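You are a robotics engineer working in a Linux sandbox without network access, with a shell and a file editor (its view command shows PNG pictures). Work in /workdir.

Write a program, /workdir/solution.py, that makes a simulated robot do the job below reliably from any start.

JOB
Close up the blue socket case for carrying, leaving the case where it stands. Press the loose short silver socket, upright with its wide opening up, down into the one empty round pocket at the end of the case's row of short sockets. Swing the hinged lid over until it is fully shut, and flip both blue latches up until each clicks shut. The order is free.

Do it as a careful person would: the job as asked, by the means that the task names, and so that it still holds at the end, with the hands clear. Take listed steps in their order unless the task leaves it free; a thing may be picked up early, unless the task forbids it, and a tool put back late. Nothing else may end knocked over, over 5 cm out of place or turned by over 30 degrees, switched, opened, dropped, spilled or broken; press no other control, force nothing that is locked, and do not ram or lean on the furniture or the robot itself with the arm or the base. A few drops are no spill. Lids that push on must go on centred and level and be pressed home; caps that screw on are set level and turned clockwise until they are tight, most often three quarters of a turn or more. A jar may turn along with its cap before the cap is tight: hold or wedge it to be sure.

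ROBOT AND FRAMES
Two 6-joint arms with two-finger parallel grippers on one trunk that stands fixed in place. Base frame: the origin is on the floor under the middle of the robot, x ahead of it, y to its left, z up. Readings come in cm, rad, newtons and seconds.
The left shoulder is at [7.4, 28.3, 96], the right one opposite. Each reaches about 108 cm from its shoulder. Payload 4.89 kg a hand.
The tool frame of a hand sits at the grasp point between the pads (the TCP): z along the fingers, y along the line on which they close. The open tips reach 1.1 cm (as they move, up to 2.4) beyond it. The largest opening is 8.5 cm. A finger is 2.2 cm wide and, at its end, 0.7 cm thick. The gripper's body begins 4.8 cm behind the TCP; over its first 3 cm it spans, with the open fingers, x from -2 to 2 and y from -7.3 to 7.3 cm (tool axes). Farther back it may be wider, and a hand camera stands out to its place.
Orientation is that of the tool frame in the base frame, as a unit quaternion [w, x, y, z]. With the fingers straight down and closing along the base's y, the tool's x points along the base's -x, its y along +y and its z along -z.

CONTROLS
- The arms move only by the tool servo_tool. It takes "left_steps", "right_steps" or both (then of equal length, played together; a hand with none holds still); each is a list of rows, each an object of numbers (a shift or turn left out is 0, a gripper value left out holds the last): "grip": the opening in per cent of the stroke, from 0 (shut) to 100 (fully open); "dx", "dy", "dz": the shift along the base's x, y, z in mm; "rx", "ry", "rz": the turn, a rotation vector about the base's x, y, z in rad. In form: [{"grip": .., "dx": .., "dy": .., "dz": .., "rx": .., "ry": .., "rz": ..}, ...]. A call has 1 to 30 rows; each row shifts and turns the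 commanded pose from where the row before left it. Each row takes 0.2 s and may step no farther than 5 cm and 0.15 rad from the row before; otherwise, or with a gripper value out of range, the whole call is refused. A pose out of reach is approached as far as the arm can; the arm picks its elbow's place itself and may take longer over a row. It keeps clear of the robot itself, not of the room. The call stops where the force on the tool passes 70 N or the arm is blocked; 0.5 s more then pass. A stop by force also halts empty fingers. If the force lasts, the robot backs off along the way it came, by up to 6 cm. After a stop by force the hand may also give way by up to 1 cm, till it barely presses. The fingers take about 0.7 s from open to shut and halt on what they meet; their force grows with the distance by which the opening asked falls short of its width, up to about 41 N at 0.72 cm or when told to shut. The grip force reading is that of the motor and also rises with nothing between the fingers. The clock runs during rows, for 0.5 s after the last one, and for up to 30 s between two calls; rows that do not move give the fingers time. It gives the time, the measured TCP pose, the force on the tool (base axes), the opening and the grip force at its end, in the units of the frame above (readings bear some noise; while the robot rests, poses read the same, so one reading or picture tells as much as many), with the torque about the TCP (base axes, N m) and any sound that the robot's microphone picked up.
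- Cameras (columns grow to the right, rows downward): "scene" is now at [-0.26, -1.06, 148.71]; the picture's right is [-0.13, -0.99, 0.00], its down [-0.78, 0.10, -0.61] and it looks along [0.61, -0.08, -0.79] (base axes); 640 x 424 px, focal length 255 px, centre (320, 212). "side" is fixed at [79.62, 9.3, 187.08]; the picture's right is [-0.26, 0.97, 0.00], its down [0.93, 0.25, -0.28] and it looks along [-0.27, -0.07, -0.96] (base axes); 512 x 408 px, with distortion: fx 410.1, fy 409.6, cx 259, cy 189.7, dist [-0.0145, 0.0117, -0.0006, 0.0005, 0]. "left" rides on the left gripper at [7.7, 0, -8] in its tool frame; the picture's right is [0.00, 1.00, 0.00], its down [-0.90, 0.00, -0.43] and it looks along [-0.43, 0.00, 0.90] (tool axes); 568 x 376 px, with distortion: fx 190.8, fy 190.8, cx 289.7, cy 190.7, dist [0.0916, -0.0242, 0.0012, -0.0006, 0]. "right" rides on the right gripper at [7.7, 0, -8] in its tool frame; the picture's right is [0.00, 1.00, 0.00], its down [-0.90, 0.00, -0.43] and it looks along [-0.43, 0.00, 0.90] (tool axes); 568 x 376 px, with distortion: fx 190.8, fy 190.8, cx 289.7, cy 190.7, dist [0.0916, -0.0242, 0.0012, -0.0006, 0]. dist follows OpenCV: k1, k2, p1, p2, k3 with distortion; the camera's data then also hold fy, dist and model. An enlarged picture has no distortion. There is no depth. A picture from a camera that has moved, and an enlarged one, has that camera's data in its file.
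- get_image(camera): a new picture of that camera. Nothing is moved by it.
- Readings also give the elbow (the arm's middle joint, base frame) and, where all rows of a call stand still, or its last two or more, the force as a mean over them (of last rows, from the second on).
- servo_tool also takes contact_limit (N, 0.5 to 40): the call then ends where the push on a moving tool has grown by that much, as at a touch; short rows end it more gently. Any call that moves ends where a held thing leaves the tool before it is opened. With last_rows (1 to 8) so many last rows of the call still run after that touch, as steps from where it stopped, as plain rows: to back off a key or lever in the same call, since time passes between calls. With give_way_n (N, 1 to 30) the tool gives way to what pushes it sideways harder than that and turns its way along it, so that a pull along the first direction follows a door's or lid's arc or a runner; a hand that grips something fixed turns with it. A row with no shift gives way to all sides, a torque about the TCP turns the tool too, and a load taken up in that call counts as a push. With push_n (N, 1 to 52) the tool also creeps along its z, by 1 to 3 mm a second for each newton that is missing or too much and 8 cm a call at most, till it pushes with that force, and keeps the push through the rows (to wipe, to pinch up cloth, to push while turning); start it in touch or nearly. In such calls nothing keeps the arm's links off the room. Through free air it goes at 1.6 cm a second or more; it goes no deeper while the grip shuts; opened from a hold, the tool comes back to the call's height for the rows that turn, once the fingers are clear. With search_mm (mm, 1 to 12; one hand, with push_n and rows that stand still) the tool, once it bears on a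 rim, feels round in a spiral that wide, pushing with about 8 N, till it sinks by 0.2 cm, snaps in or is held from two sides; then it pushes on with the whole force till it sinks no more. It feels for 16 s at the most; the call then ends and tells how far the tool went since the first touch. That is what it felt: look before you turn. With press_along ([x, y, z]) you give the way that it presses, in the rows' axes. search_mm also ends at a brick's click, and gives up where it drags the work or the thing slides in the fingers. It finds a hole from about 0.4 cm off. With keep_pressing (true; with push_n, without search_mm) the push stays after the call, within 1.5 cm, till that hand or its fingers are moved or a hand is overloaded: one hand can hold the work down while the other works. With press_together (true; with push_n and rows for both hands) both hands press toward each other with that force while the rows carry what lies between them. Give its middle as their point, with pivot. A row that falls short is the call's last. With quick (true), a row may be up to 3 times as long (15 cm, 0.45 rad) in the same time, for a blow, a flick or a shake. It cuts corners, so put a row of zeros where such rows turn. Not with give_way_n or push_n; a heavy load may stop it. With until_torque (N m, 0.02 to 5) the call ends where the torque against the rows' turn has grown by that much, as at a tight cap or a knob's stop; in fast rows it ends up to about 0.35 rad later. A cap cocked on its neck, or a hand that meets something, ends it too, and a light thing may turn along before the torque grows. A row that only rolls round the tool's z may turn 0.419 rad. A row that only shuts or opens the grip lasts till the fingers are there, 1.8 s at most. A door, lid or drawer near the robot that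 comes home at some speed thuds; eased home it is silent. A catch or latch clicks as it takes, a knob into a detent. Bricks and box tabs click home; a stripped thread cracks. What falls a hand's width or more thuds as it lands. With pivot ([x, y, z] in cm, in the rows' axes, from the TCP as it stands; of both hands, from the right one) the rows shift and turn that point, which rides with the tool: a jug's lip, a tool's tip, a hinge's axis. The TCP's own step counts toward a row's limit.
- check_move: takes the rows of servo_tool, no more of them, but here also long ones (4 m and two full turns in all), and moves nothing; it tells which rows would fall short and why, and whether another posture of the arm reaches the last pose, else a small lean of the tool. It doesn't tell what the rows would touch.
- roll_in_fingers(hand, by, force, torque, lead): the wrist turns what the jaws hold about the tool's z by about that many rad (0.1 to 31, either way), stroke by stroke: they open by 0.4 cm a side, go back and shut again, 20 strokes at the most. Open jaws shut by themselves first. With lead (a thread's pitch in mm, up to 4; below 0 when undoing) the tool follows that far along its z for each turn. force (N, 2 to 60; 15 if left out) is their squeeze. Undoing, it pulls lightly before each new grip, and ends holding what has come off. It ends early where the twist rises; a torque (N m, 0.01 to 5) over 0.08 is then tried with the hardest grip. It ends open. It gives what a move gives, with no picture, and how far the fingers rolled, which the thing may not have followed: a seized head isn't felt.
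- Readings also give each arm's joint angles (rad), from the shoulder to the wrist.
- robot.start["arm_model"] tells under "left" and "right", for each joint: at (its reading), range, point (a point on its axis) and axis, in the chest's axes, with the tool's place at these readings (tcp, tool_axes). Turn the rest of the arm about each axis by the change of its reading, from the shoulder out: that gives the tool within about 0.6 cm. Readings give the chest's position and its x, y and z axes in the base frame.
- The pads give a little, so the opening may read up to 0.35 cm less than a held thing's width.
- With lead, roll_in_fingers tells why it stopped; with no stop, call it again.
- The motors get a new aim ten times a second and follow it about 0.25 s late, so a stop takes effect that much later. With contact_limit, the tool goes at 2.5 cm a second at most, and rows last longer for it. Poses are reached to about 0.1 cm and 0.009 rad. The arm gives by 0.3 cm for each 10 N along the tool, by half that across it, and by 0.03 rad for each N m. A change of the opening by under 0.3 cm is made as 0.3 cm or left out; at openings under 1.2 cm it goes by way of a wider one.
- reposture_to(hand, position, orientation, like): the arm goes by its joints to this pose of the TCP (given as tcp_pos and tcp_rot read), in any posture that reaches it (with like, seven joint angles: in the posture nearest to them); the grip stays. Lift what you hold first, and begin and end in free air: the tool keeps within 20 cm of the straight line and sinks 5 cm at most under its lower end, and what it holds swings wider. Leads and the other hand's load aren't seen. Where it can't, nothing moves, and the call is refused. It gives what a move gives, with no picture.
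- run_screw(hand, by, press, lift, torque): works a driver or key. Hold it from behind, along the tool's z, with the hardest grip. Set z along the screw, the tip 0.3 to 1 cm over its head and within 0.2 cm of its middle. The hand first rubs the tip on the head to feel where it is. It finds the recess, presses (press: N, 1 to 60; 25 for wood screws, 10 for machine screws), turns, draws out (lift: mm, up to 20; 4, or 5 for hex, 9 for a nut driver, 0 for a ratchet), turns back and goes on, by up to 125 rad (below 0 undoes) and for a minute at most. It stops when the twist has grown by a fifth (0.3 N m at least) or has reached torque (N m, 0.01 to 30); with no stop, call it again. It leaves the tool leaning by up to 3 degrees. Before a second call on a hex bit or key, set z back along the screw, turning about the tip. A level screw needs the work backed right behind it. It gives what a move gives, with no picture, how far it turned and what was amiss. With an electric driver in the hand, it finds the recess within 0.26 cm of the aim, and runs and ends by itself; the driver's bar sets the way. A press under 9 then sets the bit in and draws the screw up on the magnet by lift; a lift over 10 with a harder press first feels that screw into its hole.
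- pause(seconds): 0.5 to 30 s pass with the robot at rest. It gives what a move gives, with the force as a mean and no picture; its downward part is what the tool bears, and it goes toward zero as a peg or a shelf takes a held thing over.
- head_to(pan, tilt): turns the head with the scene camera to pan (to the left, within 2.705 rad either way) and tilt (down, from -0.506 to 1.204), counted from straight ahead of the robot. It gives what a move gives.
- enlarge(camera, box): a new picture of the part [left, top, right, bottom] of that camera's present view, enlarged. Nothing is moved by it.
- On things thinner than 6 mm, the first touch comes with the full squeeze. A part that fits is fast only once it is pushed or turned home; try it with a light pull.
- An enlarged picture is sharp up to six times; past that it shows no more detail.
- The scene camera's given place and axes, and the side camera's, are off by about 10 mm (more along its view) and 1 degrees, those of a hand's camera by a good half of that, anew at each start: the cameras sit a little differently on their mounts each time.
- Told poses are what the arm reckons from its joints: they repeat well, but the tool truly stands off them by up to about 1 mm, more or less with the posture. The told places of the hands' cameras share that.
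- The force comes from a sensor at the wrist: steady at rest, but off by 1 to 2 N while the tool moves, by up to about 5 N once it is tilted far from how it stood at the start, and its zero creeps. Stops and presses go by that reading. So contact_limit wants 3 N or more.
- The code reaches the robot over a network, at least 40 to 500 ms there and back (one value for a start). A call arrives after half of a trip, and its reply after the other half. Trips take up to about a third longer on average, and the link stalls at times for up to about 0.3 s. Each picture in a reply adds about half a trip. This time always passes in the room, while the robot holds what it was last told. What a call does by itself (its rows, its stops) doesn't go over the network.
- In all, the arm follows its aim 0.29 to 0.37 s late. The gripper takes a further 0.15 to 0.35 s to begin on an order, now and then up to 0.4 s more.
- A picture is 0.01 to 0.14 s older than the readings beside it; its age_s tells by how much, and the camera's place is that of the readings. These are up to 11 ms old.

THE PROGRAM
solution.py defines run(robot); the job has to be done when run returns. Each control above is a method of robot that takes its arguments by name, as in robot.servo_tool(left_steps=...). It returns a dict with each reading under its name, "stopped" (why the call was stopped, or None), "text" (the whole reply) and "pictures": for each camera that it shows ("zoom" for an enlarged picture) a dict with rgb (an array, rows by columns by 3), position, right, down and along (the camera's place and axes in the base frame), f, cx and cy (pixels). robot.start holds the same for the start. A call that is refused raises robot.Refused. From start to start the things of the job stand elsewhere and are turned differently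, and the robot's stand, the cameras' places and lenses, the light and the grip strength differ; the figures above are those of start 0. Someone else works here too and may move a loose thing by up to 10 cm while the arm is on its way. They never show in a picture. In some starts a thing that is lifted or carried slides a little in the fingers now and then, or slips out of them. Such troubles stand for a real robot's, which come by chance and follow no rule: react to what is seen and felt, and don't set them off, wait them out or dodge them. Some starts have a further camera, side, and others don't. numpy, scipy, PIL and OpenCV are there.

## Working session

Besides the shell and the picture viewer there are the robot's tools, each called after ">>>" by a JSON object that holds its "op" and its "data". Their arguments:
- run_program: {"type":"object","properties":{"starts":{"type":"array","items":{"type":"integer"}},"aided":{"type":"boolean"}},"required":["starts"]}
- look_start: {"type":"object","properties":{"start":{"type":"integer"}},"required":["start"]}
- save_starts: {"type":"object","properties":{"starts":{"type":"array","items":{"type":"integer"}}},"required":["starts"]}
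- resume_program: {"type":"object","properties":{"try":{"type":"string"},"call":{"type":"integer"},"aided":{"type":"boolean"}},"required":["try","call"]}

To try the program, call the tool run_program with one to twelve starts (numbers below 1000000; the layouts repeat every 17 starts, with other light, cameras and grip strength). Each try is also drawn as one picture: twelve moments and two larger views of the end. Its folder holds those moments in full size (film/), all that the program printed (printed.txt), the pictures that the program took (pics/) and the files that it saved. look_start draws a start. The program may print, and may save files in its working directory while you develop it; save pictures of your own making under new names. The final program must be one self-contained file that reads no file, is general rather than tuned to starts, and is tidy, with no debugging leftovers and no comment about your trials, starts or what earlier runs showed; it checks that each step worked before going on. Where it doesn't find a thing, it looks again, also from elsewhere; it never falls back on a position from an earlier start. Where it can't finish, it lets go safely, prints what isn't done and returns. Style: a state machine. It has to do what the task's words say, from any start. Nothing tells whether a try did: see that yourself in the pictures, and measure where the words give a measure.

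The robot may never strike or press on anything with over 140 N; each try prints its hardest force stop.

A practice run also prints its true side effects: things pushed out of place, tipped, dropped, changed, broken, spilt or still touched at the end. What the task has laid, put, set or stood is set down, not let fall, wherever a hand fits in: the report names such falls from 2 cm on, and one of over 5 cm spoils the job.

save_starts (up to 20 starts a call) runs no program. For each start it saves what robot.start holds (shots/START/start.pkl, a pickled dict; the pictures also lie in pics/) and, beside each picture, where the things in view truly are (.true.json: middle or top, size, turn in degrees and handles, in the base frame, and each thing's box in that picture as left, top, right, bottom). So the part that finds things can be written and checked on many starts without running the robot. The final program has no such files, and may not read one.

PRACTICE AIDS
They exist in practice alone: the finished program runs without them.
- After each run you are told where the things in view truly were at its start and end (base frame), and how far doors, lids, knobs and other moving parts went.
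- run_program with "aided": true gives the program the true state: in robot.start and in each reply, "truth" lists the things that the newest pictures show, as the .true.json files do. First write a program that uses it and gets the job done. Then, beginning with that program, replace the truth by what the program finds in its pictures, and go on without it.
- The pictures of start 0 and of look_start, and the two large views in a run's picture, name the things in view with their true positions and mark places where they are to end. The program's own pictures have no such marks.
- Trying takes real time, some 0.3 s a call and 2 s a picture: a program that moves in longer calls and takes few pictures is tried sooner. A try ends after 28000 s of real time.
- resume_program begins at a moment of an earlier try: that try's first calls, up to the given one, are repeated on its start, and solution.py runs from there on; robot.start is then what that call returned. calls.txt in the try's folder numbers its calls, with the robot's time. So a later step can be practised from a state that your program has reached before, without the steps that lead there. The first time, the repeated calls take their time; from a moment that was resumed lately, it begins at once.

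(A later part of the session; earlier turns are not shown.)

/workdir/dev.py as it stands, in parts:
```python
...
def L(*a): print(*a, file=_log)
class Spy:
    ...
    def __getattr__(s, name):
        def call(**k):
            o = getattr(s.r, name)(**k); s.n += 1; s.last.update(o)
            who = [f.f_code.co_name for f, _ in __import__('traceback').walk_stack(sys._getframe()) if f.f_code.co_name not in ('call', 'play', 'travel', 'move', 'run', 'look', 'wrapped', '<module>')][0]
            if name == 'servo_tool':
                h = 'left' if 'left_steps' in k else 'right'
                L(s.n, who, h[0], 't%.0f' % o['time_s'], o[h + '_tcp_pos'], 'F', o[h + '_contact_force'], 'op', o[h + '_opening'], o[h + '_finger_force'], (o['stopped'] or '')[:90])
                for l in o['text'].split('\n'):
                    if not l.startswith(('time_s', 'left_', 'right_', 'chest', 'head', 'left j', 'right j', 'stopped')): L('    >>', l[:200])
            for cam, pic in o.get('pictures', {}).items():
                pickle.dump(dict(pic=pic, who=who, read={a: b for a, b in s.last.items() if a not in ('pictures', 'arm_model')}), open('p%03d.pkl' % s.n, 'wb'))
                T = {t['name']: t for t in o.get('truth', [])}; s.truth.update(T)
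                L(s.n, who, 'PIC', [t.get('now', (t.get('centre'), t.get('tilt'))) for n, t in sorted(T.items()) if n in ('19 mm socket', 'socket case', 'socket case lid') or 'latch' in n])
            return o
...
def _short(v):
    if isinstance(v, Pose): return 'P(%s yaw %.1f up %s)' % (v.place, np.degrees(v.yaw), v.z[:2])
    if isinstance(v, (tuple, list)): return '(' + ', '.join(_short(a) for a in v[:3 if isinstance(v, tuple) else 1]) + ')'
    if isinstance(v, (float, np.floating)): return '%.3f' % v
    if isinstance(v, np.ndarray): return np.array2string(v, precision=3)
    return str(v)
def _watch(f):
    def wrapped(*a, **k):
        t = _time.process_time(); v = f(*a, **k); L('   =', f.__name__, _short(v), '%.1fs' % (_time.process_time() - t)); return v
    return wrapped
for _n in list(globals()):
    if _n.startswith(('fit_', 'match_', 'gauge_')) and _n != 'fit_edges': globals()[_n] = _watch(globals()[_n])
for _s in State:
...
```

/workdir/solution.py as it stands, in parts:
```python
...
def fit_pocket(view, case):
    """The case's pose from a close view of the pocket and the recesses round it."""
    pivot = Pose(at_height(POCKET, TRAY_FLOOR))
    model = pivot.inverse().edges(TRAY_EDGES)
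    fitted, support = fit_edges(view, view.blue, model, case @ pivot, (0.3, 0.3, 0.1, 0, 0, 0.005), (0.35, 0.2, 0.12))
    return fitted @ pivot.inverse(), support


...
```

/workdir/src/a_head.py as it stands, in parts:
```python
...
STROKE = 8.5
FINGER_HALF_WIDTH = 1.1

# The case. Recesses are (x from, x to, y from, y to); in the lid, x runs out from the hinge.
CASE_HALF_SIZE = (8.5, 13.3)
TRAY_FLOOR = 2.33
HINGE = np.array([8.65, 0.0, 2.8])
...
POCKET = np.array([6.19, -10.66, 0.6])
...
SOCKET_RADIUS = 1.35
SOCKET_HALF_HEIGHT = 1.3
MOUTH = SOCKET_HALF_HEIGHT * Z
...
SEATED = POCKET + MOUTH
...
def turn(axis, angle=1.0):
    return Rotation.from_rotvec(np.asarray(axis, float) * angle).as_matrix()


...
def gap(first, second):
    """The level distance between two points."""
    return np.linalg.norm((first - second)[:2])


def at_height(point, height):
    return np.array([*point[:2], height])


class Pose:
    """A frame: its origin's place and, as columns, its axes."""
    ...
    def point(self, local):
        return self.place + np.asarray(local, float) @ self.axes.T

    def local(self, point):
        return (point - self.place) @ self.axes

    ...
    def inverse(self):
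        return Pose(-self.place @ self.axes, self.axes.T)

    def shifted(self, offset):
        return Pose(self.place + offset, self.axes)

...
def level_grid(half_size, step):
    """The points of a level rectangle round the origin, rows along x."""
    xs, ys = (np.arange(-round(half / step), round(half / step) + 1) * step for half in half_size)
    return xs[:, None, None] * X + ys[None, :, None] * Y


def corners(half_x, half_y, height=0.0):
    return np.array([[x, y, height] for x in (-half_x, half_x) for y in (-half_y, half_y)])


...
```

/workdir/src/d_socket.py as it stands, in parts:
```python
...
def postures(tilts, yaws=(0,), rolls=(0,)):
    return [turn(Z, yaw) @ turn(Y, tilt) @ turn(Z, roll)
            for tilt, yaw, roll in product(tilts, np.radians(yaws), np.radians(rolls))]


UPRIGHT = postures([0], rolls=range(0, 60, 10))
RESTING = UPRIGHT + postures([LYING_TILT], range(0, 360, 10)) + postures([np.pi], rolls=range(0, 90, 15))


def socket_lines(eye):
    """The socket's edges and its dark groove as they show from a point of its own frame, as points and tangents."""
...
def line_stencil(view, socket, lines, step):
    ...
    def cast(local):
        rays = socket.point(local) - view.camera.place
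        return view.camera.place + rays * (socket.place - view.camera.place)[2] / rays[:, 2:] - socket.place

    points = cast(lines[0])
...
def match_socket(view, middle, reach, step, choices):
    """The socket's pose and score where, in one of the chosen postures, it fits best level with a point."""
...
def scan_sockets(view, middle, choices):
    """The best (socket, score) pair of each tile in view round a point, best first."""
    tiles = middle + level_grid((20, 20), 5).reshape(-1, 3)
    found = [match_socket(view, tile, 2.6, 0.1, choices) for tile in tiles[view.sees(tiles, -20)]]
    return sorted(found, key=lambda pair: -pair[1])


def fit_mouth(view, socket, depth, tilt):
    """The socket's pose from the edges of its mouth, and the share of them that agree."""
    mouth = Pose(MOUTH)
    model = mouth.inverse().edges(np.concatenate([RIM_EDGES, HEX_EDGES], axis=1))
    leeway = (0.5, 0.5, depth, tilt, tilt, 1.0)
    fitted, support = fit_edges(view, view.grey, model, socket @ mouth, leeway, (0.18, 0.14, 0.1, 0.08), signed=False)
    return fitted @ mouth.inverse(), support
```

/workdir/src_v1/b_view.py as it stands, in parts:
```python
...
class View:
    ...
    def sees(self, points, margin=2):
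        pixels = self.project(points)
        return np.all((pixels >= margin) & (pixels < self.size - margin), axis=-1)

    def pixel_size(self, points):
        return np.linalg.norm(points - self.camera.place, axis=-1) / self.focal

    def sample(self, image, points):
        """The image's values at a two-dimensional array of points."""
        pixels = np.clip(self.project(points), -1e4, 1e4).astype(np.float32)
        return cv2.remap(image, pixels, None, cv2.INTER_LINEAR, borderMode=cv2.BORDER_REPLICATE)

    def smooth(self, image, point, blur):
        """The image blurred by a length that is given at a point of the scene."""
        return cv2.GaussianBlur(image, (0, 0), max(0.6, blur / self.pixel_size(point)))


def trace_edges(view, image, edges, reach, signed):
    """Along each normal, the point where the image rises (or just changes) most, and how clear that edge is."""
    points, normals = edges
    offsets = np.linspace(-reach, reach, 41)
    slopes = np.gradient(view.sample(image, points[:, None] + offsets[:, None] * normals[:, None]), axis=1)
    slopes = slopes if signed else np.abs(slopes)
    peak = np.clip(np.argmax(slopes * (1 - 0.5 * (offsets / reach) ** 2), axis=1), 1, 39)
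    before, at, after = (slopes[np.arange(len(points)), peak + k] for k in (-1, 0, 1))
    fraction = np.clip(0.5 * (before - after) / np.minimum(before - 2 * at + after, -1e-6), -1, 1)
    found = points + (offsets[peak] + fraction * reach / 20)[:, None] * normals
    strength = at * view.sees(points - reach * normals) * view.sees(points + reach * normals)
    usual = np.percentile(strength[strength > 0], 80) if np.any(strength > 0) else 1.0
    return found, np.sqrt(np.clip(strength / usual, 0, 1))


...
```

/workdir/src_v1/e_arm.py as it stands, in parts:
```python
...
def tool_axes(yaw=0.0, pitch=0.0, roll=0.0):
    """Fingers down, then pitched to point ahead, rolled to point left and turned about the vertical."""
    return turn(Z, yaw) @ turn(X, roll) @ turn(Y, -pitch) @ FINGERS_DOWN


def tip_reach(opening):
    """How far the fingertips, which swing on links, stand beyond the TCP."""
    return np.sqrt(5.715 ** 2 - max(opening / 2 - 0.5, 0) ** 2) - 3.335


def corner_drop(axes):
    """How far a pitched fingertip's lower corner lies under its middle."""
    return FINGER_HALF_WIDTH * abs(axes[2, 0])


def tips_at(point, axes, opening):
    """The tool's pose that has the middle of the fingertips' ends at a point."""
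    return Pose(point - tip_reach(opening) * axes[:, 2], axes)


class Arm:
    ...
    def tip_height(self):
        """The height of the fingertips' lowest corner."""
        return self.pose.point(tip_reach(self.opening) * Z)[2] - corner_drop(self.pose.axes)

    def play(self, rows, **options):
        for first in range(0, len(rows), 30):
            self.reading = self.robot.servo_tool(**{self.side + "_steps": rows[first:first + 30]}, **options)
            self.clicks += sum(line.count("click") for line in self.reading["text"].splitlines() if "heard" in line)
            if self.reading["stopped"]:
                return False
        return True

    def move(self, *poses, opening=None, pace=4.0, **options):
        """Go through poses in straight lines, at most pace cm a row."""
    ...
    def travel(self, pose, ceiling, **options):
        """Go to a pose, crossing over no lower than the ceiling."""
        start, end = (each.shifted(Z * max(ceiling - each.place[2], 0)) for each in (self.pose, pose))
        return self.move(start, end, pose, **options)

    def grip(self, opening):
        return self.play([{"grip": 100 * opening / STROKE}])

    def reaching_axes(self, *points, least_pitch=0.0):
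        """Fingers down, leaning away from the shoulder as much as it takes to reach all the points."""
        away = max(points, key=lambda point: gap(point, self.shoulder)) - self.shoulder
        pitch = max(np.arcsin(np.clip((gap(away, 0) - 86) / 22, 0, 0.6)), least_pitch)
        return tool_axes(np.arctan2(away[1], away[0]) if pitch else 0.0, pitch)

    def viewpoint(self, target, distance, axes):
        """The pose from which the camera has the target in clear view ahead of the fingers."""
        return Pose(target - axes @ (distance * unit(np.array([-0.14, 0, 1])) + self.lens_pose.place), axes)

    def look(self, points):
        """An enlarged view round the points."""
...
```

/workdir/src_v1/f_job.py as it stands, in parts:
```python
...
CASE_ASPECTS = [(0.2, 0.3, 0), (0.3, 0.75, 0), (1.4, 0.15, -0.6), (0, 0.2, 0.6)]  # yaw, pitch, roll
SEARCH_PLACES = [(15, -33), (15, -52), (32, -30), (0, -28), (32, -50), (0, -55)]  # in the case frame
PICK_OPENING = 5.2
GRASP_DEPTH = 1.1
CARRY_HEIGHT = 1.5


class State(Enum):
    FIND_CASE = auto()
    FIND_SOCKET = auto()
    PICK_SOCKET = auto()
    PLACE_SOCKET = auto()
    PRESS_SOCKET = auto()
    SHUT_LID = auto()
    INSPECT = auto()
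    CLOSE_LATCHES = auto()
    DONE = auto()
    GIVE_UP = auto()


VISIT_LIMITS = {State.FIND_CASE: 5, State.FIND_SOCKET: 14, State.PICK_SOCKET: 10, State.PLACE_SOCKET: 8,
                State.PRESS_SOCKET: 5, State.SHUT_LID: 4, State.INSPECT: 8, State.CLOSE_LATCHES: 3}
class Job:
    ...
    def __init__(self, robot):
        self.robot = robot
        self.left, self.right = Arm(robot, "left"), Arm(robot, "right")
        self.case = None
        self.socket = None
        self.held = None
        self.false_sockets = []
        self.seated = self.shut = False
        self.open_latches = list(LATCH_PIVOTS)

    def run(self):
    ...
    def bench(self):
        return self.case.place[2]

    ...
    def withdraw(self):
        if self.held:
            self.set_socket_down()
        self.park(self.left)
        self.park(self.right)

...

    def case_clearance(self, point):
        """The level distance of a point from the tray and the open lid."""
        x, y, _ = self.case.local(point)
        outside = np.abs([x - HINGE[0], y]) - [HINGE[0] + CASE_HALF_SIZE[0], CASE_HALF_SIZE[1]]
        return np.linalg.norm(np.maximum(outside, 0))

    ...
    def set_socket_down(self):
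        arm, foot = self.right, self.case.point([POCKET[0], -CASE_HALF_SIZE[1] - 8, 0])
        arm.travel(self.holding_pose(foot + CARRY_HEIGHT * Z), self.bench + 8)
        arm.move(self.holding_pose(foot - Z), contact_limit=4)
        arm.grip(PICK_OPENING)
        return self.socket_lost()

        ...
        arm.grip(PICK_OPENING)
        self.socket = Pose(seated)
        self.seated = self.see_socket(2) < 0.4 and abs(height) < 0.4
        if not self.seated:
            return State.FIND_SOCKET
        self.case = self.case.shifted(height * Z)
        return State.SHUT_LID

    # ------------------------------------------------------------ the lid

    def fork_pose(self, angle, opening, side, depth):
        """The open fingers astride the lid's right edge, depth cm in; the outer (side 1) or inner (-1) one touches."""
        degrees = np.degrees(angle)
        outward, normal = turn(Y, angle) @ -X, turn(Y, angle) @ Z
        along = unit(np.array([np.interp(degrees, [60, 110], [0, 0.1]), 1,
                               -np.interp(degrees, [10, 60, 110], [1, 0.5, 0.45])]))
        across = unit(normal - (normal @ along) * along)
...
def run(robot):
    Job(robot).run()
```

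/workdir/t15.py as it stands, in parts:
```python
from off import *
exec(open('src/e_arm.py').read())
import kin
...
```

```bash
cd /workdir && python - <<'E'
b=open('src/b_view.py').read()
b=b.replace('''    def pixel_size(self, points):''','''    def cast(self, points, height):
        """Where the lines of sight through points meet the level plane at a height."""
        rays = points - self.camera.place
        return self.camera.place + rays * (height - self.camera.place[2]) / rays[..., 2:]

    def pixel_size(self, points):''')
b=b.replace('''def trace_edges(''','''def changed_spots(before, after, middle, half_size):
    """The socket-sized spots of a level rectangle that look different in two views from one place, plainest first."""
    def detail(view):
        flat = np.log(view.sample(view.smooth(view.grey, middle, step), grid) + 30)
        return flat - cv2.GaussianBlur(flat, (0, 0), 2 / step)

    step = 0.15
    grid = middle + level_grid(half_size, step)
    change = np.abs(detail(after) - detail(before)) * (before.sees(grid) & after.sees(grid))
    change = cv2.GaussianBlur(change, (0, 0), 0.8 / step)
    peaks = (change >= cv2.dilate(change, np.ones((41, 41)))) & (change > 4 * np.median(change))
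    return list(grid[peaks][np.argsort(-change[peaks])])


def trace_edges(''')
open('src/b_view.py','w').write(b)

d=open('src/d_socket.py').read()
d=d.replace('''        rays = socket.point(local) - view.camera.place
        return view.camera.place + rays * (socket.place - view.camera.place)[2] / rays[:, 2:] - socket.place
''','''        return view.cast(socket.point(local), socket.place[2]) - socket.place
''')
d=d.replace('''rolls=range(0, 90, 15))
''','''rolls=range(0, 90, 15))
TUMBLED = (RESTING + postures(np.radians([20, 40, 140, 160]), range(0, 360, 20), range(0, 60, 20))
           + postures(np.radians([60, 95, 115]), range(0, 360, 12)))
''')
open('src/d_socket.py','w').write(d)

e=open('src/e_arm.py').read()
e=e.replace('''def corner_drop(axes):
    """How far a pitched fingertip's lower corner lies under its middle."""
    return FINGER_HALF_WIDTH * abs(axes[2, 0])
''','''def corner_drop(axes, opening):
    """How far the lowest corner of leaning fingertips lies under their middle."""
    return np.abs(axes[2, :2]) @ [FINGER_HALF_WIDTH, opening / 2 + FINGER_THICKNESS]


def hand_outline(opening):
    """Points on the fingertips, the knuckles, the body and the camera, in the tool frame."""
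    return np.vstack([corners(FINGER_HALF_WIDTH, opening / 2 + FINGER_THICKNESS, tip_reach(opening)),
                      corners(FINGER_HALF_WIDTH, opening / 2 + 2.5, -1.5), corners(2, 7.3, -4.8),
                      corners(2, 3, -6.5) + 7.7 * X])
''')
e=e.replace('corner_drop(self.pose.axes)','corner_drop(self.pose.axes, self.opening)')
e=e.replace('''    def reaching_axes(self, *points, least_pitch=0.0):
        """Fingers down, leaning away from the shoulder as much as it takes to reach all the points."""
        away = max(points, key=lambda point: gap(point, self.shoulder)) - self.shoulder
        pitch = max(np.arcsin(np.clip((gap(away, 0) - 86) / 22, 0, 0.6)), least_pitch)
        return tool_axes(np.arctan2(away[1], away[0]) if pitch else 0.0, pitch)
''','''    def reaches(self, point):
        return gap(point, self.shoulder) < UPRIGHT_REACH + 17

    def reaching_pitch(self, point):
        return np.arcsin(np.clip((gap(point, self.shoulder) - UPRIGHT_REACH) / 22, 0, 0.6))

    def reaching_axes(self, *points):
        """Fingers down, leaning away from the shoulder as much as it takes to reach all the points."""
        farthest = max(points, key=self.reaching_pitch)
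        away, pitch = farthest - self.shoulder, self.reaching_pitch(farthest)
        return tool_axes(np.arctan2(away[1], away[0]) if pitch else 0.0, pitch)
''')
open('src/e_arm.py','w').write(e)

a=open('src/a_head.py').read()
a=a.replace('''FINGER_HALF_WIDTH = 1.1
''','''FINGER_HALF_WIDTH = 1.1
FINGER_THICKNESS = 0.7
UPRIGHT_REACH = 86  # level, from the shoulder, with the fingers straight down
''')
open('src/a_head.py','w').write(a)

f=open('src/f_job.py').read()
i=f.index('    def case_clearance'); j=f.index('    # ------------------------------------------------------------ the lid')
new='''    def case_clearance(self, points):
        """How far the nearest of the points stands beside or above the tray and the lid that slopes up behind it."""
        x, y, z = self.case.local(points).T
        beside = [np.abs(y) - CASE_HALF_SIZE[1], -x - CASE_HALF_SIZE[0], x - HINGE[0] - 2 * CASE_HALF_SIZE[0]]
        return np.min(np.max([*beside, z - HINGE[2] - np.maximum(x - HINGE[0], 0) * LID_SLOPE], axis=0))

    def over_case(self, point):
        return self.case_clearance(at_height(point, self.bench)) < 0

    # ------------------------------------------------------------ finding the socket

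    def find_socket(self):
        """Search the bench part by part, and look closely at what is like the socket or has changed."""
        arm = self.right
        for part in SEARCH_PARTS:
            middle = self.case.point([*part, SOCKET_HALF_HEIGHT])
            axes = tool_axes(self.case.yaw, max(arm.reaching_pitch(middle + 6 * X), 0.1))
            arm.travel(arm.viewpoint(middle, 34, axes), self.ceiling, opening=STROKE)
            view = arm.look(middle + corners(*SEARCH_HALF_SIZE))
            for spot in self.clues(view, self.first_views.setdefault(part, view), middle):
                if self.examine(spot):
                    return self.socket_task()
        return State.FIND_SOCKET

    def clues(self, view, first_view, middle):
        matches = scan_sockets(view, middle, RESTING if self.socket else UPRIGHT)
        spots = [socket.place for socket, score in matches if score > 0.45 and not self.over_case(socket.place)][:3]
        for spot in changed_spots(first_view, view, middle, SEARCH_HALF_SIZE)[:3]:
            raised = view.cast(spot, self.bench + TRAY_TOP)
            spots.append(raised if self.over_case(raised) else spot)
        if self.socket:
            spots.sort(key=lambda spot: gap(spot, self.socket.place))
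        return [spot for k, spot in enumerate(spots)
                if self.right.reaches(spot) and all(gap(spot, other) > 1 for other in spots[:k])]

    def examine(self, spot):
        """Look down on a spot, and take the socket's pose if it is there in any posture."""
        arm = self.right
        arm.travel(arm.viewpoint(spot, 26, arm.reaching_axes(spot + 3 * X)), self.ceiling)
        view = arm.look(spot + corners(4, 4))
        heights = (SEATED[2], 2.9, 3.7) if self.over_case(spot) else (SOCKET_HALF_HEIGHT,)
        socket, score = max((match_socket(view, view.cast(spot, self.bench + height), 1.8, 0.06, TUMBLED)
                             for height in heights), key=lambda match: match[1])
        if score > SOCKET_SCORE:
            self.socket = socket
        return score > SOCKET_SCORE

    def socket_task(self):
        """The state that deals with the socket as it stands or lies."""
        upright = self.socket.z[2] > 0.9
        if upright and gap(self.socket.place, self.case.point(POCKET)) < 0.5:
            return State.PRESS_SOCKET
        if upright and not self.over_case(self.socket.place) and self.room(self.mouth_grasp()) > 0.5:
            return State.PICK_SOCKET
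        return State.FETCH_SOCKET

    def see_socket(self, reach):
        """Look for the standing socket where it is thought to be, and update that. Gives how far off it was."""
        view = self.right.look(self.socket.place + corners(reach + 1, reach + 1))
        guess, _ = match_socket(view, self.socket.place, reach, 0.06, UPRIGHT)
        socket, support = fit_mouth(view, guess, depth=0.1, tilt=0)
        if support < 0.65:
            return np.inf
        offset, self.socket = gap(socket.place, self.socket.place), socket
        return offset

    # ------------------------------------------------------------ holding the socket

    def room(self, grasp):
        return self.case_clearance(grasp.point(hand_outline(PICK_OPENING)))

    def mouth_grasp(self):
        """The grasp on the standing socket's upper part that reaches the pocket too."""
        axes = self.right.reaching_axes(self.socket.place, self.case.point(POCKET))
        depth = GRASP_DEPTH - 0.7 * corner_drop(axes, 0)
        return tips_at(self.socket.place + MOUTH - depth * Z, axes, 2 * SOCKET_RADIUS)

    def body_grasp(self, axes, aside=0.0):
        """The grasp through the socket's middle, as deep as what it rests on allows."""
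        floor = self.bench + (TRAY_TOP if self.over_case(self.socket.place) else 0.5)
        middle = self.socket.place + aside * axes[:, 0]
        beyond = (floor + corner_drop(axes, PICK_OPENING) - middle[2]) / axes[2, 2]
        return tips_at(middle + beyond * axes[:, 2], axes, 2 * SOCKET_RADIUS)

    def holds_socket(self):
        return 1.5 * SOCKET_RADIUS < self.right.opening < 3 * SOCKET_RADIUS

    def holding_pose(self, middle, axes):
        """The tool's pose that has the held socket's middle at a point."""
        return Pose(middle - axes @ self.held.place, axes)

    def upright_pose(self, foot):
        """The tool's pose that has the held socket upright with its foot at a point."""
        pose = self.right.pose
        return self.holding_pose(foot + MOUTH, turn(np.cross((pose @ self.held).z, Z)) @ pose.axes)

    def let_go(self, opening=PICK_OPENING):
        self.right.grip(opening)
        self.socket, self.held = self.right.pose @ self.held, None
        return State.FIND_SOCKET

    def set_down(self, axes):
        """Carry the socket to the free spot, turn the hand to the axes there and let go at the touch of the bench."""
        arm, spot = self.right, self.case.point(FREE_SPOT)
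        start = (arm.pose @ self.held).place + CARRY_HEIGHT * Z
        way = [(start, arm.pose.axes), (at_height(spot, start[2]), arm.pose.axes), (spot + CARRY_HEIGHT * Z, axes)]
        arm.move(*(self.holding_pose(*stop) for stop in way), pace=CARRY_PACE)
        if self.holds_socket():
            arm.move(self.holding_pose(spot - Z, axes), pace=0.3, contact_limit=4)
        return self.let_go()

    def righting_plan(self):
        """A grasp that leans toward the toppled socket's mouth, and the hand's axes that then stand it up."""
        mouth = self.socket.z if self.socket.z[2] > -0.9 else self.case.axes[:, 1]
        yaw = np.arctan2(mouth[1], mouth[0]) % np.pi - np.pi
        first, last = (tool_axes(yaw, pitch) for pitch in RIGHTING_PITCHES[::1 if mouth[1] > 0 else -1])
        return self.body_grasp(first), last

    def fetching_plan(self):
        """A grasp from above that has room and meets the socket squarely, and the hand's axes that lay it sideways."""
        def merit(choice):
            roll, aside = choice
            grasp = self.body_grasp(axes @ turn(Z, roll), aside)
            skew = np.interp(abs(grasp.axes[:, 1] @ self.socket.z), [0, 0.7, 1], [0, 0.6, 0.2])
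            return min(self.room(grasp), 0.5) - skew - 0.2 * abs(aside) - 0.02 * abs(roll)

        axes = self.right.reaching_axes(self.socket.place)
        roll, aside = max(product(np.radians(np.arange(-90, 91, 10)), (0, -0.5, 0.5)), key=merit)
        grasp, (x, y, z) = self.body_grasp(axes @ turn(Z, roll), aside), self.socket.z
        swing = -np.arctan2(y, x) % np.pi - np.pi / 2 if abs(z) < 0.8 else 0.0
        return grasp, turn(Z, swing) @ grasp.axes

    def fetch_socket(self):
        """Bring a toppled or hemmed-in socket to the free spot; one that lies ready there is turned upright."""
        arm, (ahead, _, up) = self.right, self.socket.z
        ready = gap(self.socket.place, self.case.point(FREE_SPOT)) < 4 and abs(ahead) < 0.4 and up < 0.5
        grasp, last_axes = self.righting_plan() if ready else self.fetching_plan()
        arm.travel(grasp.shifted(-4 * grasp.z), self.ceiling, opening=PICK_OPENING)
        arm.move(grasp, contact_limit=5)
        if np.linalg.norm(arm.pose.place - grasp.place) > 0.8:
            return State.FIND_SOCKET
        arm.grip(0)
        self.held = arm.pose.inverse() @ self.socket
        return self.set_down(last_axes) if self.holds_socket() else self.let_go()

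    # ------------------------------------------------------------ seating the socket

    def pick_socket(self):
        """Take the standing socket, looking at it once more before each step."""
        arm, grasp = self.right, self.mouth_grasp()
        arm.travel(grasp.shifted(-6 * grasp.z), self.ceiling, opening=PICK_OPENING)
        offset = self.see_socket(3)
        if offset > 1.5:
            return State.FIND_SOCKET if offset == np.inf else self.socket_task()
        grasp = self.mouth_grasp()
        arm.move(grasp.shifted(-2.5 * grasp.z))
        if not arm.move(grasp, contact_limit=6) or self.see_socket(2) > 0.5:
            return State.PICK_SOCKET
        arm.move(self.mouth_grasp())
        arm.grip(0)
        if not self.holds_socket() or self.see_socket(2) > 1:
            arm.grip(PICK_OPENING)
            return State.FIND_SOCKET
        self.held = arm.pose.inverse() @ self.socket
        return State.PLACE_SOCKET

    def see_held_socket(self, view):
        """Measure the socket's seat in the fingers anew, since it may have slid."""
        expected = self.right.pose @ self.held
        guesses = expected, match_socket(view, expected.place, 1.5, 0.06, [expected.axes])[0]
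        socket, support = max((fit_mouth(view, guess, 0.5, 0.2) for guess in guesses), key=lambda fit: fit[1])
        if support > 0.7:
            self.held = self.right.pose.inverse() @ socket
        return support > 0.7

    def place_socket(self):
        """Carry the socket to the pocket, line the two up in one picture and let it in."""
        arm, pick_axes = self.right, self.right.pose.axes
        start = at_height(self.case.local((arm.pose @ self.held).place), CARRY_HEIGHT)
        over = at_height(POCKET, HINGE[2] + 0.4)
        beside = np.array([POCKET[0], -CASE_HALF_SIZE[1] - 4, CARRY_HEIGHT])
        way = [start, beside, at_height(beside, over[2]), over]
        arm.move(*(self.upright_pose(self.case.point(foot)) for foot in way), pace=CARRY_PACE)
        if not self.holds_socket():
            return self.let_go()
        view = arm.look(self.case.point(over + corners(4.5, 4.5) - X))
        case, support = fit_pocket(view, self.case)
        if support < 0.4:
            self.set_down(pick_axes)
            return State.FIND_CASE
        if not self.see_held_socket(view) or not self.insert_socket(case.point(POCKET)):
            return self.set_down(pick_axes) if self.holds_socket() else self.let_go()
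        self.let_go(2 * SOCKET_RADIUS + 0.9)
        return State.PRESS_SOCKET

    def insert_socket(self, pocket):
        """Lower the socket into the pocket till the fingertips near its neighbours; feel for it if it meets the rim."""
        arm = self.right
        arm.move(self.upright_pose(at_height(pocket, self.bench + TRAY_FLOOR + 0.4)))
        sink = arm.tip_height - self.bench - TRAY_TOP
        inside = self.upright_pose(at_height(pocket, (arm.pose @ self.held).point(-MOUTH)[2] - sink))
        if self.holds_socket() and not arm.move(inside, pace=0.3, contact_limit=4) and self.holds_socket():
            arm.play([{}] * 3, push_n=6, search_mm=5, press_along=[0, 0, -1])
            if arm.pose.place[2] > inside.place[2] + 0.2:
                return False
            arm.move(Pose(at_height(arm.pose.place, inside.place[2]), inside.axes))
        return self.holds_socket()

    def press_socket(self):
        """Press on the socket's rim with the fingertips, then check its height and see that it stands in the pocket."""
        arm, rim = self.right, self.case.point(SEATED + MOUTH)
        axes = arm.reaching_axes(rim)
        arm.travel(tips_at(rim + 2.5 * Z, axes, PRESS_OPENING), rim[2] + 5)
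        arm.grip(PRESS_OPENING)
        arm.move(tips_at(rim - 0.6 * Z, axes, PRESS_OPENING), pace=0.25, contact_limit=12)
        height = arm.tip_height - rim[2]
        arm.move(tips_at(rim + 5 * Z, axes, PRESS_OPENING))
        arm.grip(PICK_OPENING)
        self.socket = Pose(self.case.point(SEATED))
        self.seated = self.see_socket(2) < 0.4 and abs(height) < 0.4
        if not self.seated:
            return State.FIND_SOCKET
        self.case = self.case.shifted(height * Z)
        return State.SHUT_LID

'''
f=f[:i]+new+f[j:]
f=f.replace('''SEARCH_PLACES = [(15, -33), (15, -52), (32, -30), (0, -28), (32, -50), (0, -55)]  # in the case frame
PICK_OPENING = 5.2
GRASP_DEPTH = 1.1
CARRY_HEIGHT = 1.5
''','''SEARCH_PARTS = [(15, -27), (15, -48), (26, -34), (2, -27), (8, 0)]  # in the case frame
SEARCH_HALF_SIZE = (16, 24)
SOCKET_SCORE = 0.48
FREE_SPOT = np.array([7, -33, SOCKET_HALF_HEIGHT])
TRAY_TOP = SEATED[2] + SOCKET_HALF_HEIGHT + 0.15  # just clear of all that stands in the tray
LID_SLOPE = 0.8
PICK_OPENING, PRESS_OPENING = 5.2, 1.3
GRASP_DEPTH = 1.1
CARRY_HEIGHT, CARRY_PACE = 1.5, 1.5
RIGHTING_PITCHES = np.radians([32, -48])  # less toward the camera's side, which would meet the bench
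''')
f=f.replace('''    PICK_SOCKET = auto()
''','''    FETCH_SOCKET = auto()
    PICK_SOCKET = auto()
''')
f=f.replace('State.FIND_SOCKET: 14, State.PICK_SOCKET: 10,','State.FIND_SOCKET: 20, State.FETCH_SOCKET: 12, State.PICK_SOCKET: 12,')
f=f.replace('self.false_sockets = []','self.first_views = {}')
f=f.replace('''            self.set_socket_down()
''','''            self.set_down(self.right.pose.axes)
''')
open('src/f_job.py','w').write(f)

v=open('dev.py').read()
v=v.replace("_n.startswith(('fit_', 'match_', 'gauge_')) and _n != 'fit_edges'","_n.startswith(('fit_', 'match_', 'gauge_', 'scan_', 'changed_')) and _n != 'fit_edges'")
v=v.replace("""        t = _time.process_time(); v = f(*a, **k); L(""","""        t = _time.process_time(); _depth[0] += 1; v = f(*a, **k); _depth[0] -= 1
        if not _depth[0]: L(""").replace("def _watch(f):","_depth = [0]\ndef _watch(f):").replace("'%.1fs' % (_time.process_time() - t)); return v","'%.1fs' % (_time.process_time() - t))\n        return v")
v=v.replace("v[:3 if isinstance(v, tuple) else 1]","v[:3]").replace("(v.place, np.degrees(v.yaw), v.z[:2])","(v.place, np.degrees(v.yaw), v.z[:2] if v.z[2] > .99 else v.z)")
v=v.replace("f.f_code.co_name not in ('call',","f.f_code.co_name not in ('call', 'grip',")
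open('dev.py','w').write(v)
E
cat src/*.py dev.py > solution.py; python -m pyflakes solution.py 2>/dev/null | head; python -c "exec(open('solution.py').read())"
```

```text
(no output)
```

>>> {"op": "run_program", "data": {"starts": [11], "aided": true}}

```text
start 11: the program ran to its end; ended at 139 s after 75 calls; force stops 0; side effects: none; picture: runs/023_start11/film.png
truly, at the start (base frame, cm): 19 mm socket middle [78.4, -9.8, 79.3], turned 109.0 degrees; 19 mm socket pocket top [70.6, 2.4, 78.6], turned -47.0 degrees; socket case lid middle [81.3, 13.2, 84.0], turned to 147.7 degrees (shut 0.0, open 181.0); left case latch middle [53.4, 22.0, 79.4], turned to 80.8 degrees (shut 0.0, open 85.0); right case latch middle [53.5, 4.0, 79.4], turned to 80.8 degrees (shut 0.0, open 85.0)
truly, at the end (base frame, cm): 19 mm socket middle [70.6, 2.5, 79.9], turned 102.0 degrees; 19 mm socket pocket top [70.7, 2.5, 78.6], turned -47.0 degrees; socket case lid middle [64.2, 13.1, 82.6], turned to -0.0 degrees (shut 0.0, open 181.0); left case latch middle [55.1, 22.1, 81.1], turned to 0.0 degrees (shut 0.0, open 85.0); right case latch middle [55.3, 4.1, 81.1], turned to 0.0 degrees (shut 0.0, open 85.0)
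truly, parts that move: socket case lid turns from 0 (shut) to 181 (open) degrees: 147.7 at the start, -0 to 147.7 on the way, -0 at the end; left case latch turns from 0 (shut) to 85 (open) degrees: 80.8 at the start, 0 to 81 on the way, 0 at the end; right case latch turns from 0 (shut) to 85 (open) degrees: 80.8 at the start, 0 to 80.9 on the way, 0 at the end
The socket is seated and the case is latched.
```

```bash
cd /workdir && sed -n '/## find_socket/,/## shut_lid/p' runs/023_start11/log.txt | cut -c1-240
```

```text
## find_socket
13 find_socket r t22 [79.79, -13.79, 105.12] F [-0.1, 0.0, 0.1] op 8.53 0.1 
14 find_socket PIC [([78.4, -9.8, 79.3], 0), 80.8, 80.8, 147.7]
   = scan_sockets ((P([78.31 -9.93 79.32] yaw 10.0 up [0. 0.]), 0.760), (P([70.61  6.27 79.32] yaw 10.0 up [0. 0.]), 0.628), (P([71.41  1.57 79.32] yaw 10.0 up [0. 0.]), 0.428)) 1.6s
   = changed_spots () 0.0s
15 examine r t25 [82.39, -9.84, 97.06] F [0.1, 1.0, 0.7] op 8.53 0.0 
16 examine PIC [([78.4, -9.8, 79.3], 0), 80.8, 80.8, 147.7]
   = match_socket (P([78.31 -9.81 79.32] yaw 20.0 up [0. 0.]), 0.870) 1.8s
## pick_socket
17 pick_socket r t29 [78.33, -9.84, 87.72] F [0.0, 0.7, 0.3] op 5.21 0.1 
18 see_socket PIC [([78.4, -9.8, 79.3], 0), 80.8, 80.8, ([64.2, 13.2, 79.3], 0), 147.7]
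   = match_socket (P([78.25 -9.81 79.32] yaw 20.0 up [0. 0.]), 0.683) 0.0s
   = fit_mouth (P([78.21 -9.8  79.37] yaw 19.5 up [0. 0.]), 0.929) 0.0s
19 pick_socket r t30 [78.24, -9.84, 84.49] F [0.8, 1.3, 1.4] op 5.24 0.0 
20 pick_socket r t32 [78.18, -9.77, 81.8] F [0.3, 1.4, -0.2] op 5.21 0.1 
21 see_socket PIC [([78.4, -9.8, 79.3], 0), 80.8, 80.8, ([64.2, 13.2, 79.3], 0), 147.7]
   = match_socket (P([78.09 -9.8  79.37] yaw 20.0 up [0. 0.]), 0.666) 0.0s
   = fit_mouth (P([78.21 -9.8  79.2 ] yaw 18.6 up [0. 0.]), 0.976) 0.0s
22 pick_socket r t33 [78.21, -9.81, 81.71] F [-0.1, 0.8, -0.3] op 5.21 0.0 
23 pick_socket r t34 [78.21, -9.81, 81.72] F [0.2, 0.4, 0.4] op 2.67 27.7 
24 see_socket PIC [([78.4, -9.8, 79.3], 0), 80.8, 80.8, ([64.2, 13.2, 79.3], 0), 147.7]
   = match_socket (P([78.21 -9.8  79.2 ] yaw 20.0 up [0. 0.]), 0.665) 0.0s
   = fit_mouth (P([78.23 -9.79 79.16] yaw 18.7 up [0. 0.]), 0.952) 0.0s
## place_socket
25 place_socket r t39 [70.51, 2.51, 85.05] F [0.5, 0.5, -1.2] op 2.67 27.5 
26 place_socket PIC [([70.7, 2.5, 82.6], 0), 80.8, 80.8, ([64.2, 13.2, 79.3], 0), 147.7]
   = fit_pocket (P([64.24 13.03 77.89] yaw 0.5 up [0. 0.]), 0.746) 0.0s
   = match_socket (P([70.59  2.53 82.49] yaw 18.8 up [ 0. -0.]), 0.646) 0.0s
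   = fit_mouth (P([70.57  2.5  82.44] yaw 19.4 up [0.01 0.01]), 0.898) 0.0s
   = fit_mouth (P([70.54  2.49 82.46] yaw 19.3 up [0.02 0.01]), 0.881) 0.0s
27 insert_socket r t40 [70.38, 2.39, 84.67] F [1.1, 1.3, -0.1] op 2.67 27.5 
28 insert_socket r t42 [70.38, 2.37, 83.8] F [0.4, 0.4, 0.6] op 2.67 27.8 
29 let_go r t43 [70.41, 2.42, 83.7] F [0.2, -0.1, 0.8] op 3.59 0.0 
## press_socket
30 press_socket r t44 [70.49, 2.49, 86.16] F [0.1, 0.6, 0.7] op 3.56 0.1 
31 press_socket r t46 [70.5, 2.49, 86.15] F [-0.1, 0.7, 0.8] op 1.27 0.1 
32 press_socket r t49 [70.5, 2.48, 83.56] F [-1.4, -0.5, 10.3] op 1.27 0.0 
33 press_socket r t50 [70.42, 2.5, 88.08] F [0.9, 0.4, -0.8] op 1.27 0.0 
34 press_socket r t52 [70.41, 2.49, 88.11] F [0.9, 0.0, -0.5] op 5.21 0.1 
35 see_socket PIC [([70.6, 2.4, 79.9], 0), 80.8, 80.8, ([64.2, 13.2, 79.3], 0), 147.7]
   = match_socket (P([70.45  2.47 79.92] yaw 10.0 up [0. 0.]), 0.630) 0.0s
   = fit_mouth (P([70.38  2.45 80.01] yaw 10.7 up [0. 0.]), 0.940) 0.0s
## shut_lid
```

```bash
cd /workdir && sed -i 's/rim - 0.6 \* Z/rim - 0.9 * Z/' src/f_job.py && cat > x2.py <<'E'
def restore(job, run):
    import re
    log = open(f'/workdir/runs/{run}/log.txt').read()
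    m = re.findall(r'fit_mount \(\[([^\]]*)\], P\(\[([^\]]*)\] yaw (\S+)', log)[-1]
    job.right.mount = np.array([float(x) for x in m[0].split()]); job.case = Pose([float(x) for x in m[1].split()], turn(Z, np.radians(float(m[2]))))
def finish(job, spy):
    spy.r.head_to(pan=2.0, tilt=-0.4); spy.r.get_image(camera='scene'); spy.r.get_image(camera='right')
E
cat > x3.py <<'E'
def dev_main(job, spy):
    arm = job.right; arm.play([{}]); job.left.play([{}])
    restore(job, '020_start13' if arm.pose.place[0] > 80 else '020_start11')
    job.socket = Pose(arm.pose.point(2 * Z))
    job.find_case = lambda: State.FIND_SOCKET
    job.shut_lid = lambda: State.DONE
    job.run(); finish(job, spy)
E
cat src/*.py dev.py x2.py x3.py > solution.py
```

```text
(no output)
```

>>> {"op": "resume_program", "data": {"try": "020_start11", "call": 23, "aided": true}}

```text
start 11: the program ran to its end; ended at 423 s after 137 calls; force stops 0; side effects: none; picture: runs/024_start11/film.png
truly, at the start (base frame, cm): 19 mm socket middle [78.4, -9.8, 79.3], turned 109.0 degrees; 19 mm socket pocket top [70.6, 2.4, 78.6], turned -47.0 degrees; socket case lid middle [81.3, 13.2, 84.0], turned to 147.7 degrees (shut 0.0, open 181.0); left case latch middle [53.4, 22.0, 79.4], turned to 80.8 degrees (shut 0.0, open 85.0); right case latch middle [53.5, 4.0, 79.4], turned to 80.8 degrees (shut 0.0, open 85.0)
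truly, at the end (base frame, cm): 19 mm socket middle [70.6, 2.4, 79.9], turned 45.0 degrees; 19 mm socket pocket top [70.6, 2.4, 78.6], turned -47.0 degrees; socket case lid middle [81.3, 13.2, 84.0], turned to 147.7 degrees (shut 0.0, open 181.0); left case latch middle [53.4, 22.0, 79.4], turned to 80.8 degrees (shut 0.0, open 85.0); right case latch middle [53.5, 4.0, 79.4], turned to 80.8 degrees (shut 0.0, open 85.0)
truly, parts that move: socket case lid turns from 0 (shut) to 181 (open) degrees: 147.7 at the start, 147.7 to 147.7 on the way, 147.7 at the end; left case latch turns from 0 (shut) to 85 (open) degrees: 80.8 at the start, 80.8 to 80.8 on the way, 80.8 at the end; right case latch turns from 0 (shut) to 85 (open) degrees: 80.8 at the start, 80.8 to 80.8 on the way, 80.8 at the end
Not done: shutting the lid, closing the right latch, closing the left latch.
```

>>> {"op": "resume_program", "data": {"try": "020_start13", "call": 23, "aided": true}}

```text
start 13: the program ran to its end; ended at 172 s after 53 calls; force stops 0; side effects: none; picture: runs/025_start13/film.png
truly, at the start (base frame, cm): 19 mm socket middle [95.7, -17.4, 79.3], turned 143.0 degrees; 19 mm socket pocket top [75.6, 7.4, 78.6], turned -47.0 degrees; socket case lid middle [86.3, 18.2, 84.0], turned to 147.7 degrees (shut 0.0, open 181.0); left case latch middle [58.4, 27.0, 79.4], turned to 80.8 degrees (shut 0.0, open 85.0); right case latch middle [58.5, 9.0, 79.4], turned to 80.8 degrees (shut 0.0, open 85.0); 8 mm deep socket middle [70.4, 29.3, 79.6], turned -89.0 degrees
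truly, at the end (base frame, cm): 19 mm socket middle [75.6, 7.4, 79.9], turned 101.0 degrees; 19 mm socket pocket top [75.6, 7.4, 78.6], turned -47.0 degrees; socket case lid middle [86.3, 18.2, 84.0], turned to 147.7 degrees (shut 0.0, open 181.0); left case latch middle [58.4, 27.0, 79.4], turned to 80.8 degrees (shut 0.0, open 85.0); right case latch middle [58.5, 9.0, 79.4], turned to 80.8 degrees (shut 0.0, open 85.0)
truly, parts that move: socket case lid turns from 0 (shut) to 181 (open) degrees: 147.7 at the start, 147.7 to 147.7 on the way, 147.7 at the end; left case latch turns from 0 (shut) to 85 (open) degrees: 80.8 at the start, 80.8 to 80.8 on the way, 80.8 at the end; right case latch turns from 0 (shut) to 85 (open) degrees: 80.8 at the start, 80.8 to 80.8 on the way, 80.8 at the end
Not done: shutting the lid, closing the right latch, closing the left latch.
```

```bash
cd /workdir && cat > lg.py <<'E'
import sys,re
# brief log: states, pictures with the socket's truth, fits, stops, sounds, grips
for l in open(sys.argv[1]+'/log.txt'):
    l=l.rstrip()
    if 'PIC' in l: l=re.sub(r'\), (80\.\d|0\.0|147|\().*',')',l)
    elif re.match(r'\d',l) and 'stopped' not in l and '-a' not in sys.argv: continue
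    l=l.replace(' up [0. 0.]','').replace('stopped in row','ST').replace('(right hand): ','')
    print(re.sub(' +',' ',l)[:190])
E
python lg.py runs/024_start11 | head -90
```

```text
## find_socket
4 find_socket PIC [([71.0, -1.7, 79.4], 80)
 = scan_sockets ((P([70.72 6.35 79.32] yaw 10.0), 0.644), (P([71.52 -1.65 79.32] yaw 170.0 up [-0.97 0.17 0.17]), 0.578), (P([70.42 3.25 79.32] yaw -70.0 up [ 0.34 -0.93 0.17]), 0.542)) 11.9
 = changed_spots () 0.0s
6 examine PIC [([71.0, -1.7, 79.4], 80)
 = match_socket (P([71.04 -1.71 79.32] yaw 90.0 up [0. 0.98 0.17]), 0.643) 1.8s
## fetch_socket
11 set_down r t72 [71.44, -19.71, 80.86] F [0.4, 0.3, 0.2] op 2.59 27.9 ST 7 the force on the tool changed by as much as was asked; the
## find_socket
14 find_socket PIC [([71.5, -19.6, 79.3], 85)
 = scan_sockets ((P([70.62 6.35 79.32] yaw 10.0), 0.661), (P([ 71.82 -19.95 79.32] yaw 0.0 up [0.98 0. 0.17]), 0.552), (P([70.42 3.25 79.32] yaw -70.0 up [ 0.34 -0.93 0.17]), 0.538)) 12.4s
 = changed_spots ([70.865 -0.848 79.32 ], [ 71.915 -19.898 79.32 ], [72.965 10.252 79.32 ]) 0.0s
16 examine PIC [([71.5, -19.6, 79.3], 85)
 = match_socket (P([ 72.66 -19.81 79.32] yaw 180.0 up [-0.98 0. 0.17]), 0.540) 1.8s
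## fetch_socket
21 set_down r t105 [71.44, -19.8, 80.92] F [0.1, -0.1, 1.4] op 2.59 28.3 ST 7 the force on the tool changed by as much as was asked; the
## find_socket
24 find_socket PIC [([71.5, -18.5, 79.3], 85)
 = scan_sockets ((P([70.62 6.35 79.32] yaw 0.0), 0.648), (P([ 71.42 -17.65 79.32] yaw -100.0 up [-0.17 -0.97 0.17]), 0.565), (P([70.42 3.25 79.32] yaw -70.0 up [ 0.34 -0.93 0.17]), 0.554)) 1
 = changed_spots ([71.015 -0.848 79.32 ], [ 72.065 -18.548 79.32 ], [72.965 10.252 79.32 ]) 0.0s
26 examine PIC [([71.5, -18.5, 79.3], 85)
 = match_socket (P([ 71.47 -18.55 79.32] yaw 0.0 up [0.98 0. 0.17]), 0.605) 1.7s
## fetch_socket
31 set_down r t139 [71.47, -19.82, 80.73] F [0.3, 0.5, 1.4] op 2.59 27.9 ST 7 the force on the tool changed by as much as was asked; the
## find_socket
34 find_socket PIC [([71.5, -19.8, 79.3], 85)
 = scan_sockets ((P([70.72 6.25 79.32] yaw 0.0), 0.657), (P([70.42 3.25 79.32] yaw -70.0 up [ 0.34 -0.93 0.17]), 0.556), (P([ 71.82 -19.75 79.32] yaw 180.0 up [-0.98 0. 0.17]), 0.520)) 12.2s
 = changed_spots ([70.865 -0.698 79.32 ], [ 71.615 -20.198 79.32 ], [70.715 10.252 79.32 ]) 0.0s
36 examine PIC [([71.5, -19.8, 79.3], 85)
 = match_socket (P([ 71.4 -19.91 79.32] yaw -90.0 up [-0. -0.98 0.17]), 0.528) 1.8s
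## fetch_socket
41 set_down r t175 [71.53, -18.54, 81.46] F [-1.2, 1.4, 0.0] op 2.65 28.6 ST 7 the force on the tool changed by as much as was asked; the
## find_socket
44 find_socket PIC [([71.6, -19.7, 79.3], 0)
 = scan_sockets ((P([ 71.62 -19.65 79.32] yaw 10.0), 0.881), (P([70.72 6.35 79.32] yaw 0.0), 0.678), (P([ 71.82 -19.65 79.32] yaw 50.0), 0.573)) 10.5s
 = changed_spots ([71.015 -0.848 79.32 ], [ 71.615 -19.748 79.32 ], [70.715 10.252 79.32 ]) 0.0s
46 examine PIC [([71.6, -19.7, 79.3], 0)
 = match_socket (P([ 71.44 -19.69 79.32] yaw 20.0), 0.891) 1.8s
## pick_socket
48 see_socket PIC [([71.6, -19.7, 79.3], 0)
 = match_socket (P([ 71.38 -19.75 79.32] yaw 10.0), 0.545) 0.0s
 = fit_mouth (P([ 71.39 -19.72 79.39] yaw 14.5), 0.905) 0.0s
51 see_socket PIC [([71.6, -19.7, 79.3], 0)
 = match_socket (P([ 71.33 -19.72 79.39] yaw 20.0), 0.567) 0.0s
 = fit_mouth (P([ 71.42 -19.73 79.2 ] yaw 13.8), 0.929) 0.0s
54 see_socket PIC [([71.6, -19.8, 79.3], 0)
 = match_socket (P([ 71.42 -19.79 79.2 ] yaw 10.0), 0.650) 0.0s
 = fit_mouth (P([ 71.43 -19.79 79.19] yaw 13.8), 0.893) 0.0s
## place_socket
55 place_socket r t205 [71.15, -15.67, 83.46] F [1.0, 0.5, 1.1] op 0.0 21.6 ST 7 the held thing left the tool; the commanded pose is now the
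## find_socket
58 find_socket PIC [([71.2, -14.7, 79.4], 84)
 = scan_sockets ((P([70.62 6.35 79.32] yaw 10.0), 0.670), (P([ 71.52 -14.65 79.32] yaw 180.0 up [-0.98 0. 0.17]), 0.576), (P([70.42 3.25 79.32] yaw -70.0 up [ 0.34 -0.93 0.17]), 0.525)) 10.3
 = changed_spots ([70.865 -0.848 79.32 ], [ 71.915 -14.798 79.32 ], [70.715 10.252 79.32 ]) 0.0s
60 examine PIC [([71.2, -14.7, 79.4], 84)
 = match_socket (P([ 72.36 -14.83 79.32] yaw 180.0 up [-0.98 0. 0.17]), 0.498) 1.5s
## fetch_socket
65 set_down r t234 [71.45, -19.86, 82.28] F [0.9, 0.3, 0.7] op 2.65 27.8 ST 2 the force on the tool changed by as much as was asked; the
## find_socket
68 find_socket PIC [([71.4, -18.1, 79.3], 87)
 = scan_sockets ((P([70.62 6.35 79.32] yaw 20.0), 0.652), (P([ 71.22 -17.25 79.32] yaw -90.0 up [-0. -0.98 0.17]), 0.570), (P([70.42 3.25 79.32] yaw -70.0 up [ 0.34 -0.93 0.17]), 0.538)) 11.
 = changed_spots ([71.015 -0.848 79.32 ], [ 71.915 -18.098 79.32 ], [70.865 10.252 79.32 ]) 0.0s
70 examine PIC [([71.4, -18.1, 79.3], 87)
 = match_socket (P([ 71.5 -18.7 79.32] yaw 10.0 up [0.97 0.17 0.17]), 0.549) 1.8s
## fetch_socket
75 set_down r t267 [71.51, -19.85, 80.85] F [0.4, 0.1, 1.7] op 2.59 27.8 ST 8 the force on the tool changed by as much as was asked; the
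## find_socket
78 find_socket PIC [([71.6, -19.9, 79.3], 87)
 = scan_sockets ((P([70.62 6.35 79.32] yaw 10.0), 0.653), (P([70.42 3.25 79.32] yaw -70.0 up [ 0.34 -0.93 0.17]), 0.572), (P([ 71.92 -20.05 79.32] yaw 180.0 up [-0.98 0. 0.17]), 0.554)) 12.8
 = changed_spots ([71.015 -0.848 79.32 ], [ 71.915 -20.348 79.32 ], [71.015 10.252 79.32 ]) 0.0s
80 examine PIC [([71.6, -19.9, 79.3], 87)
 = match_socket (P([ 72.76 -19.93 79.32] yaw 180.0 up [-0.98 0. 0.17]), 0.540) 1.8s
## fetch_socket
85 set_down r t300 [71.48, -19.71, 80.87] F [0.6, 0.0, 1.7] op 2.59 28.3 ST 7 the force on the tool changed by as much as was asked; the
## find_socket
88 find_socket PIC [([71.5, -18.5, 79.3], 87)
 = scan_sockets ((P([70.62 6.35 79.32] yaw 20.0), 0.640), (P([ 71.42 -17.65 79.32] yaw -90.0 up [-0. -0.98 0.17]), 0.579), (P([70.42 3.25 79.32] yaw -70.0 up [ 0.34 -0.93 0.17]), 0.552)) 12.
 = changed_spots ([71.015 -0.848 79.32 ], [ 72.065 -18.548 79.32 ], [91.865 3.802 79.32 ]) 0.0s
90 examine PIC [([71.5, -18.5, 79.3], 87)
 = match_socket (P([ 71.53 -18.43 79.32] yaw 0.0 up [0.98 0. 0.17]), 0.642) 1.9s
## fetch_socket
95 set_down r t334 [71.43, -19.69, 80.82] F [0.4, -0.2, 1.6] op 2.59 28.2 ST 8 the force on the tool changed by as much as was asked; the
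## find_socket
98 find_socket PIC [([71.5, -19.6, 79.3], 87)
 = scan_sockets ((P([70.62 6.35 79.32] yaw 0.0), 0.660), (P([ 71.72 -19.55 79.32] yaw 180.0 up [-0.98 0. 0.17]), 0.546), (P([70.42 3.25 79.32] yaw -70.0 up [ 0.34 -0.93 0.17]), 0.523)) 11.9s
 = changed_spots ([71.015 -0.848 79.32 ], [ 71.765 -19.748 79.32 ], [70.415 6.952 79.32 ]) 0.0s
100 examine PIC [([71.5, -19.6, 79.3], 87)
 = match_socket (P([ 71.41 -19.63 79.32] yaw -90.0 up [-0. -0.98 0.17]), 0.545) 1.5s
## fetch_socket
105 set_down r t369 [71.44, -18.6, 81.49] F [0.2, 1.2, -0.6] op 2.59 27.6 ST 7 the force on the tool changed by as much as was asked; the
```

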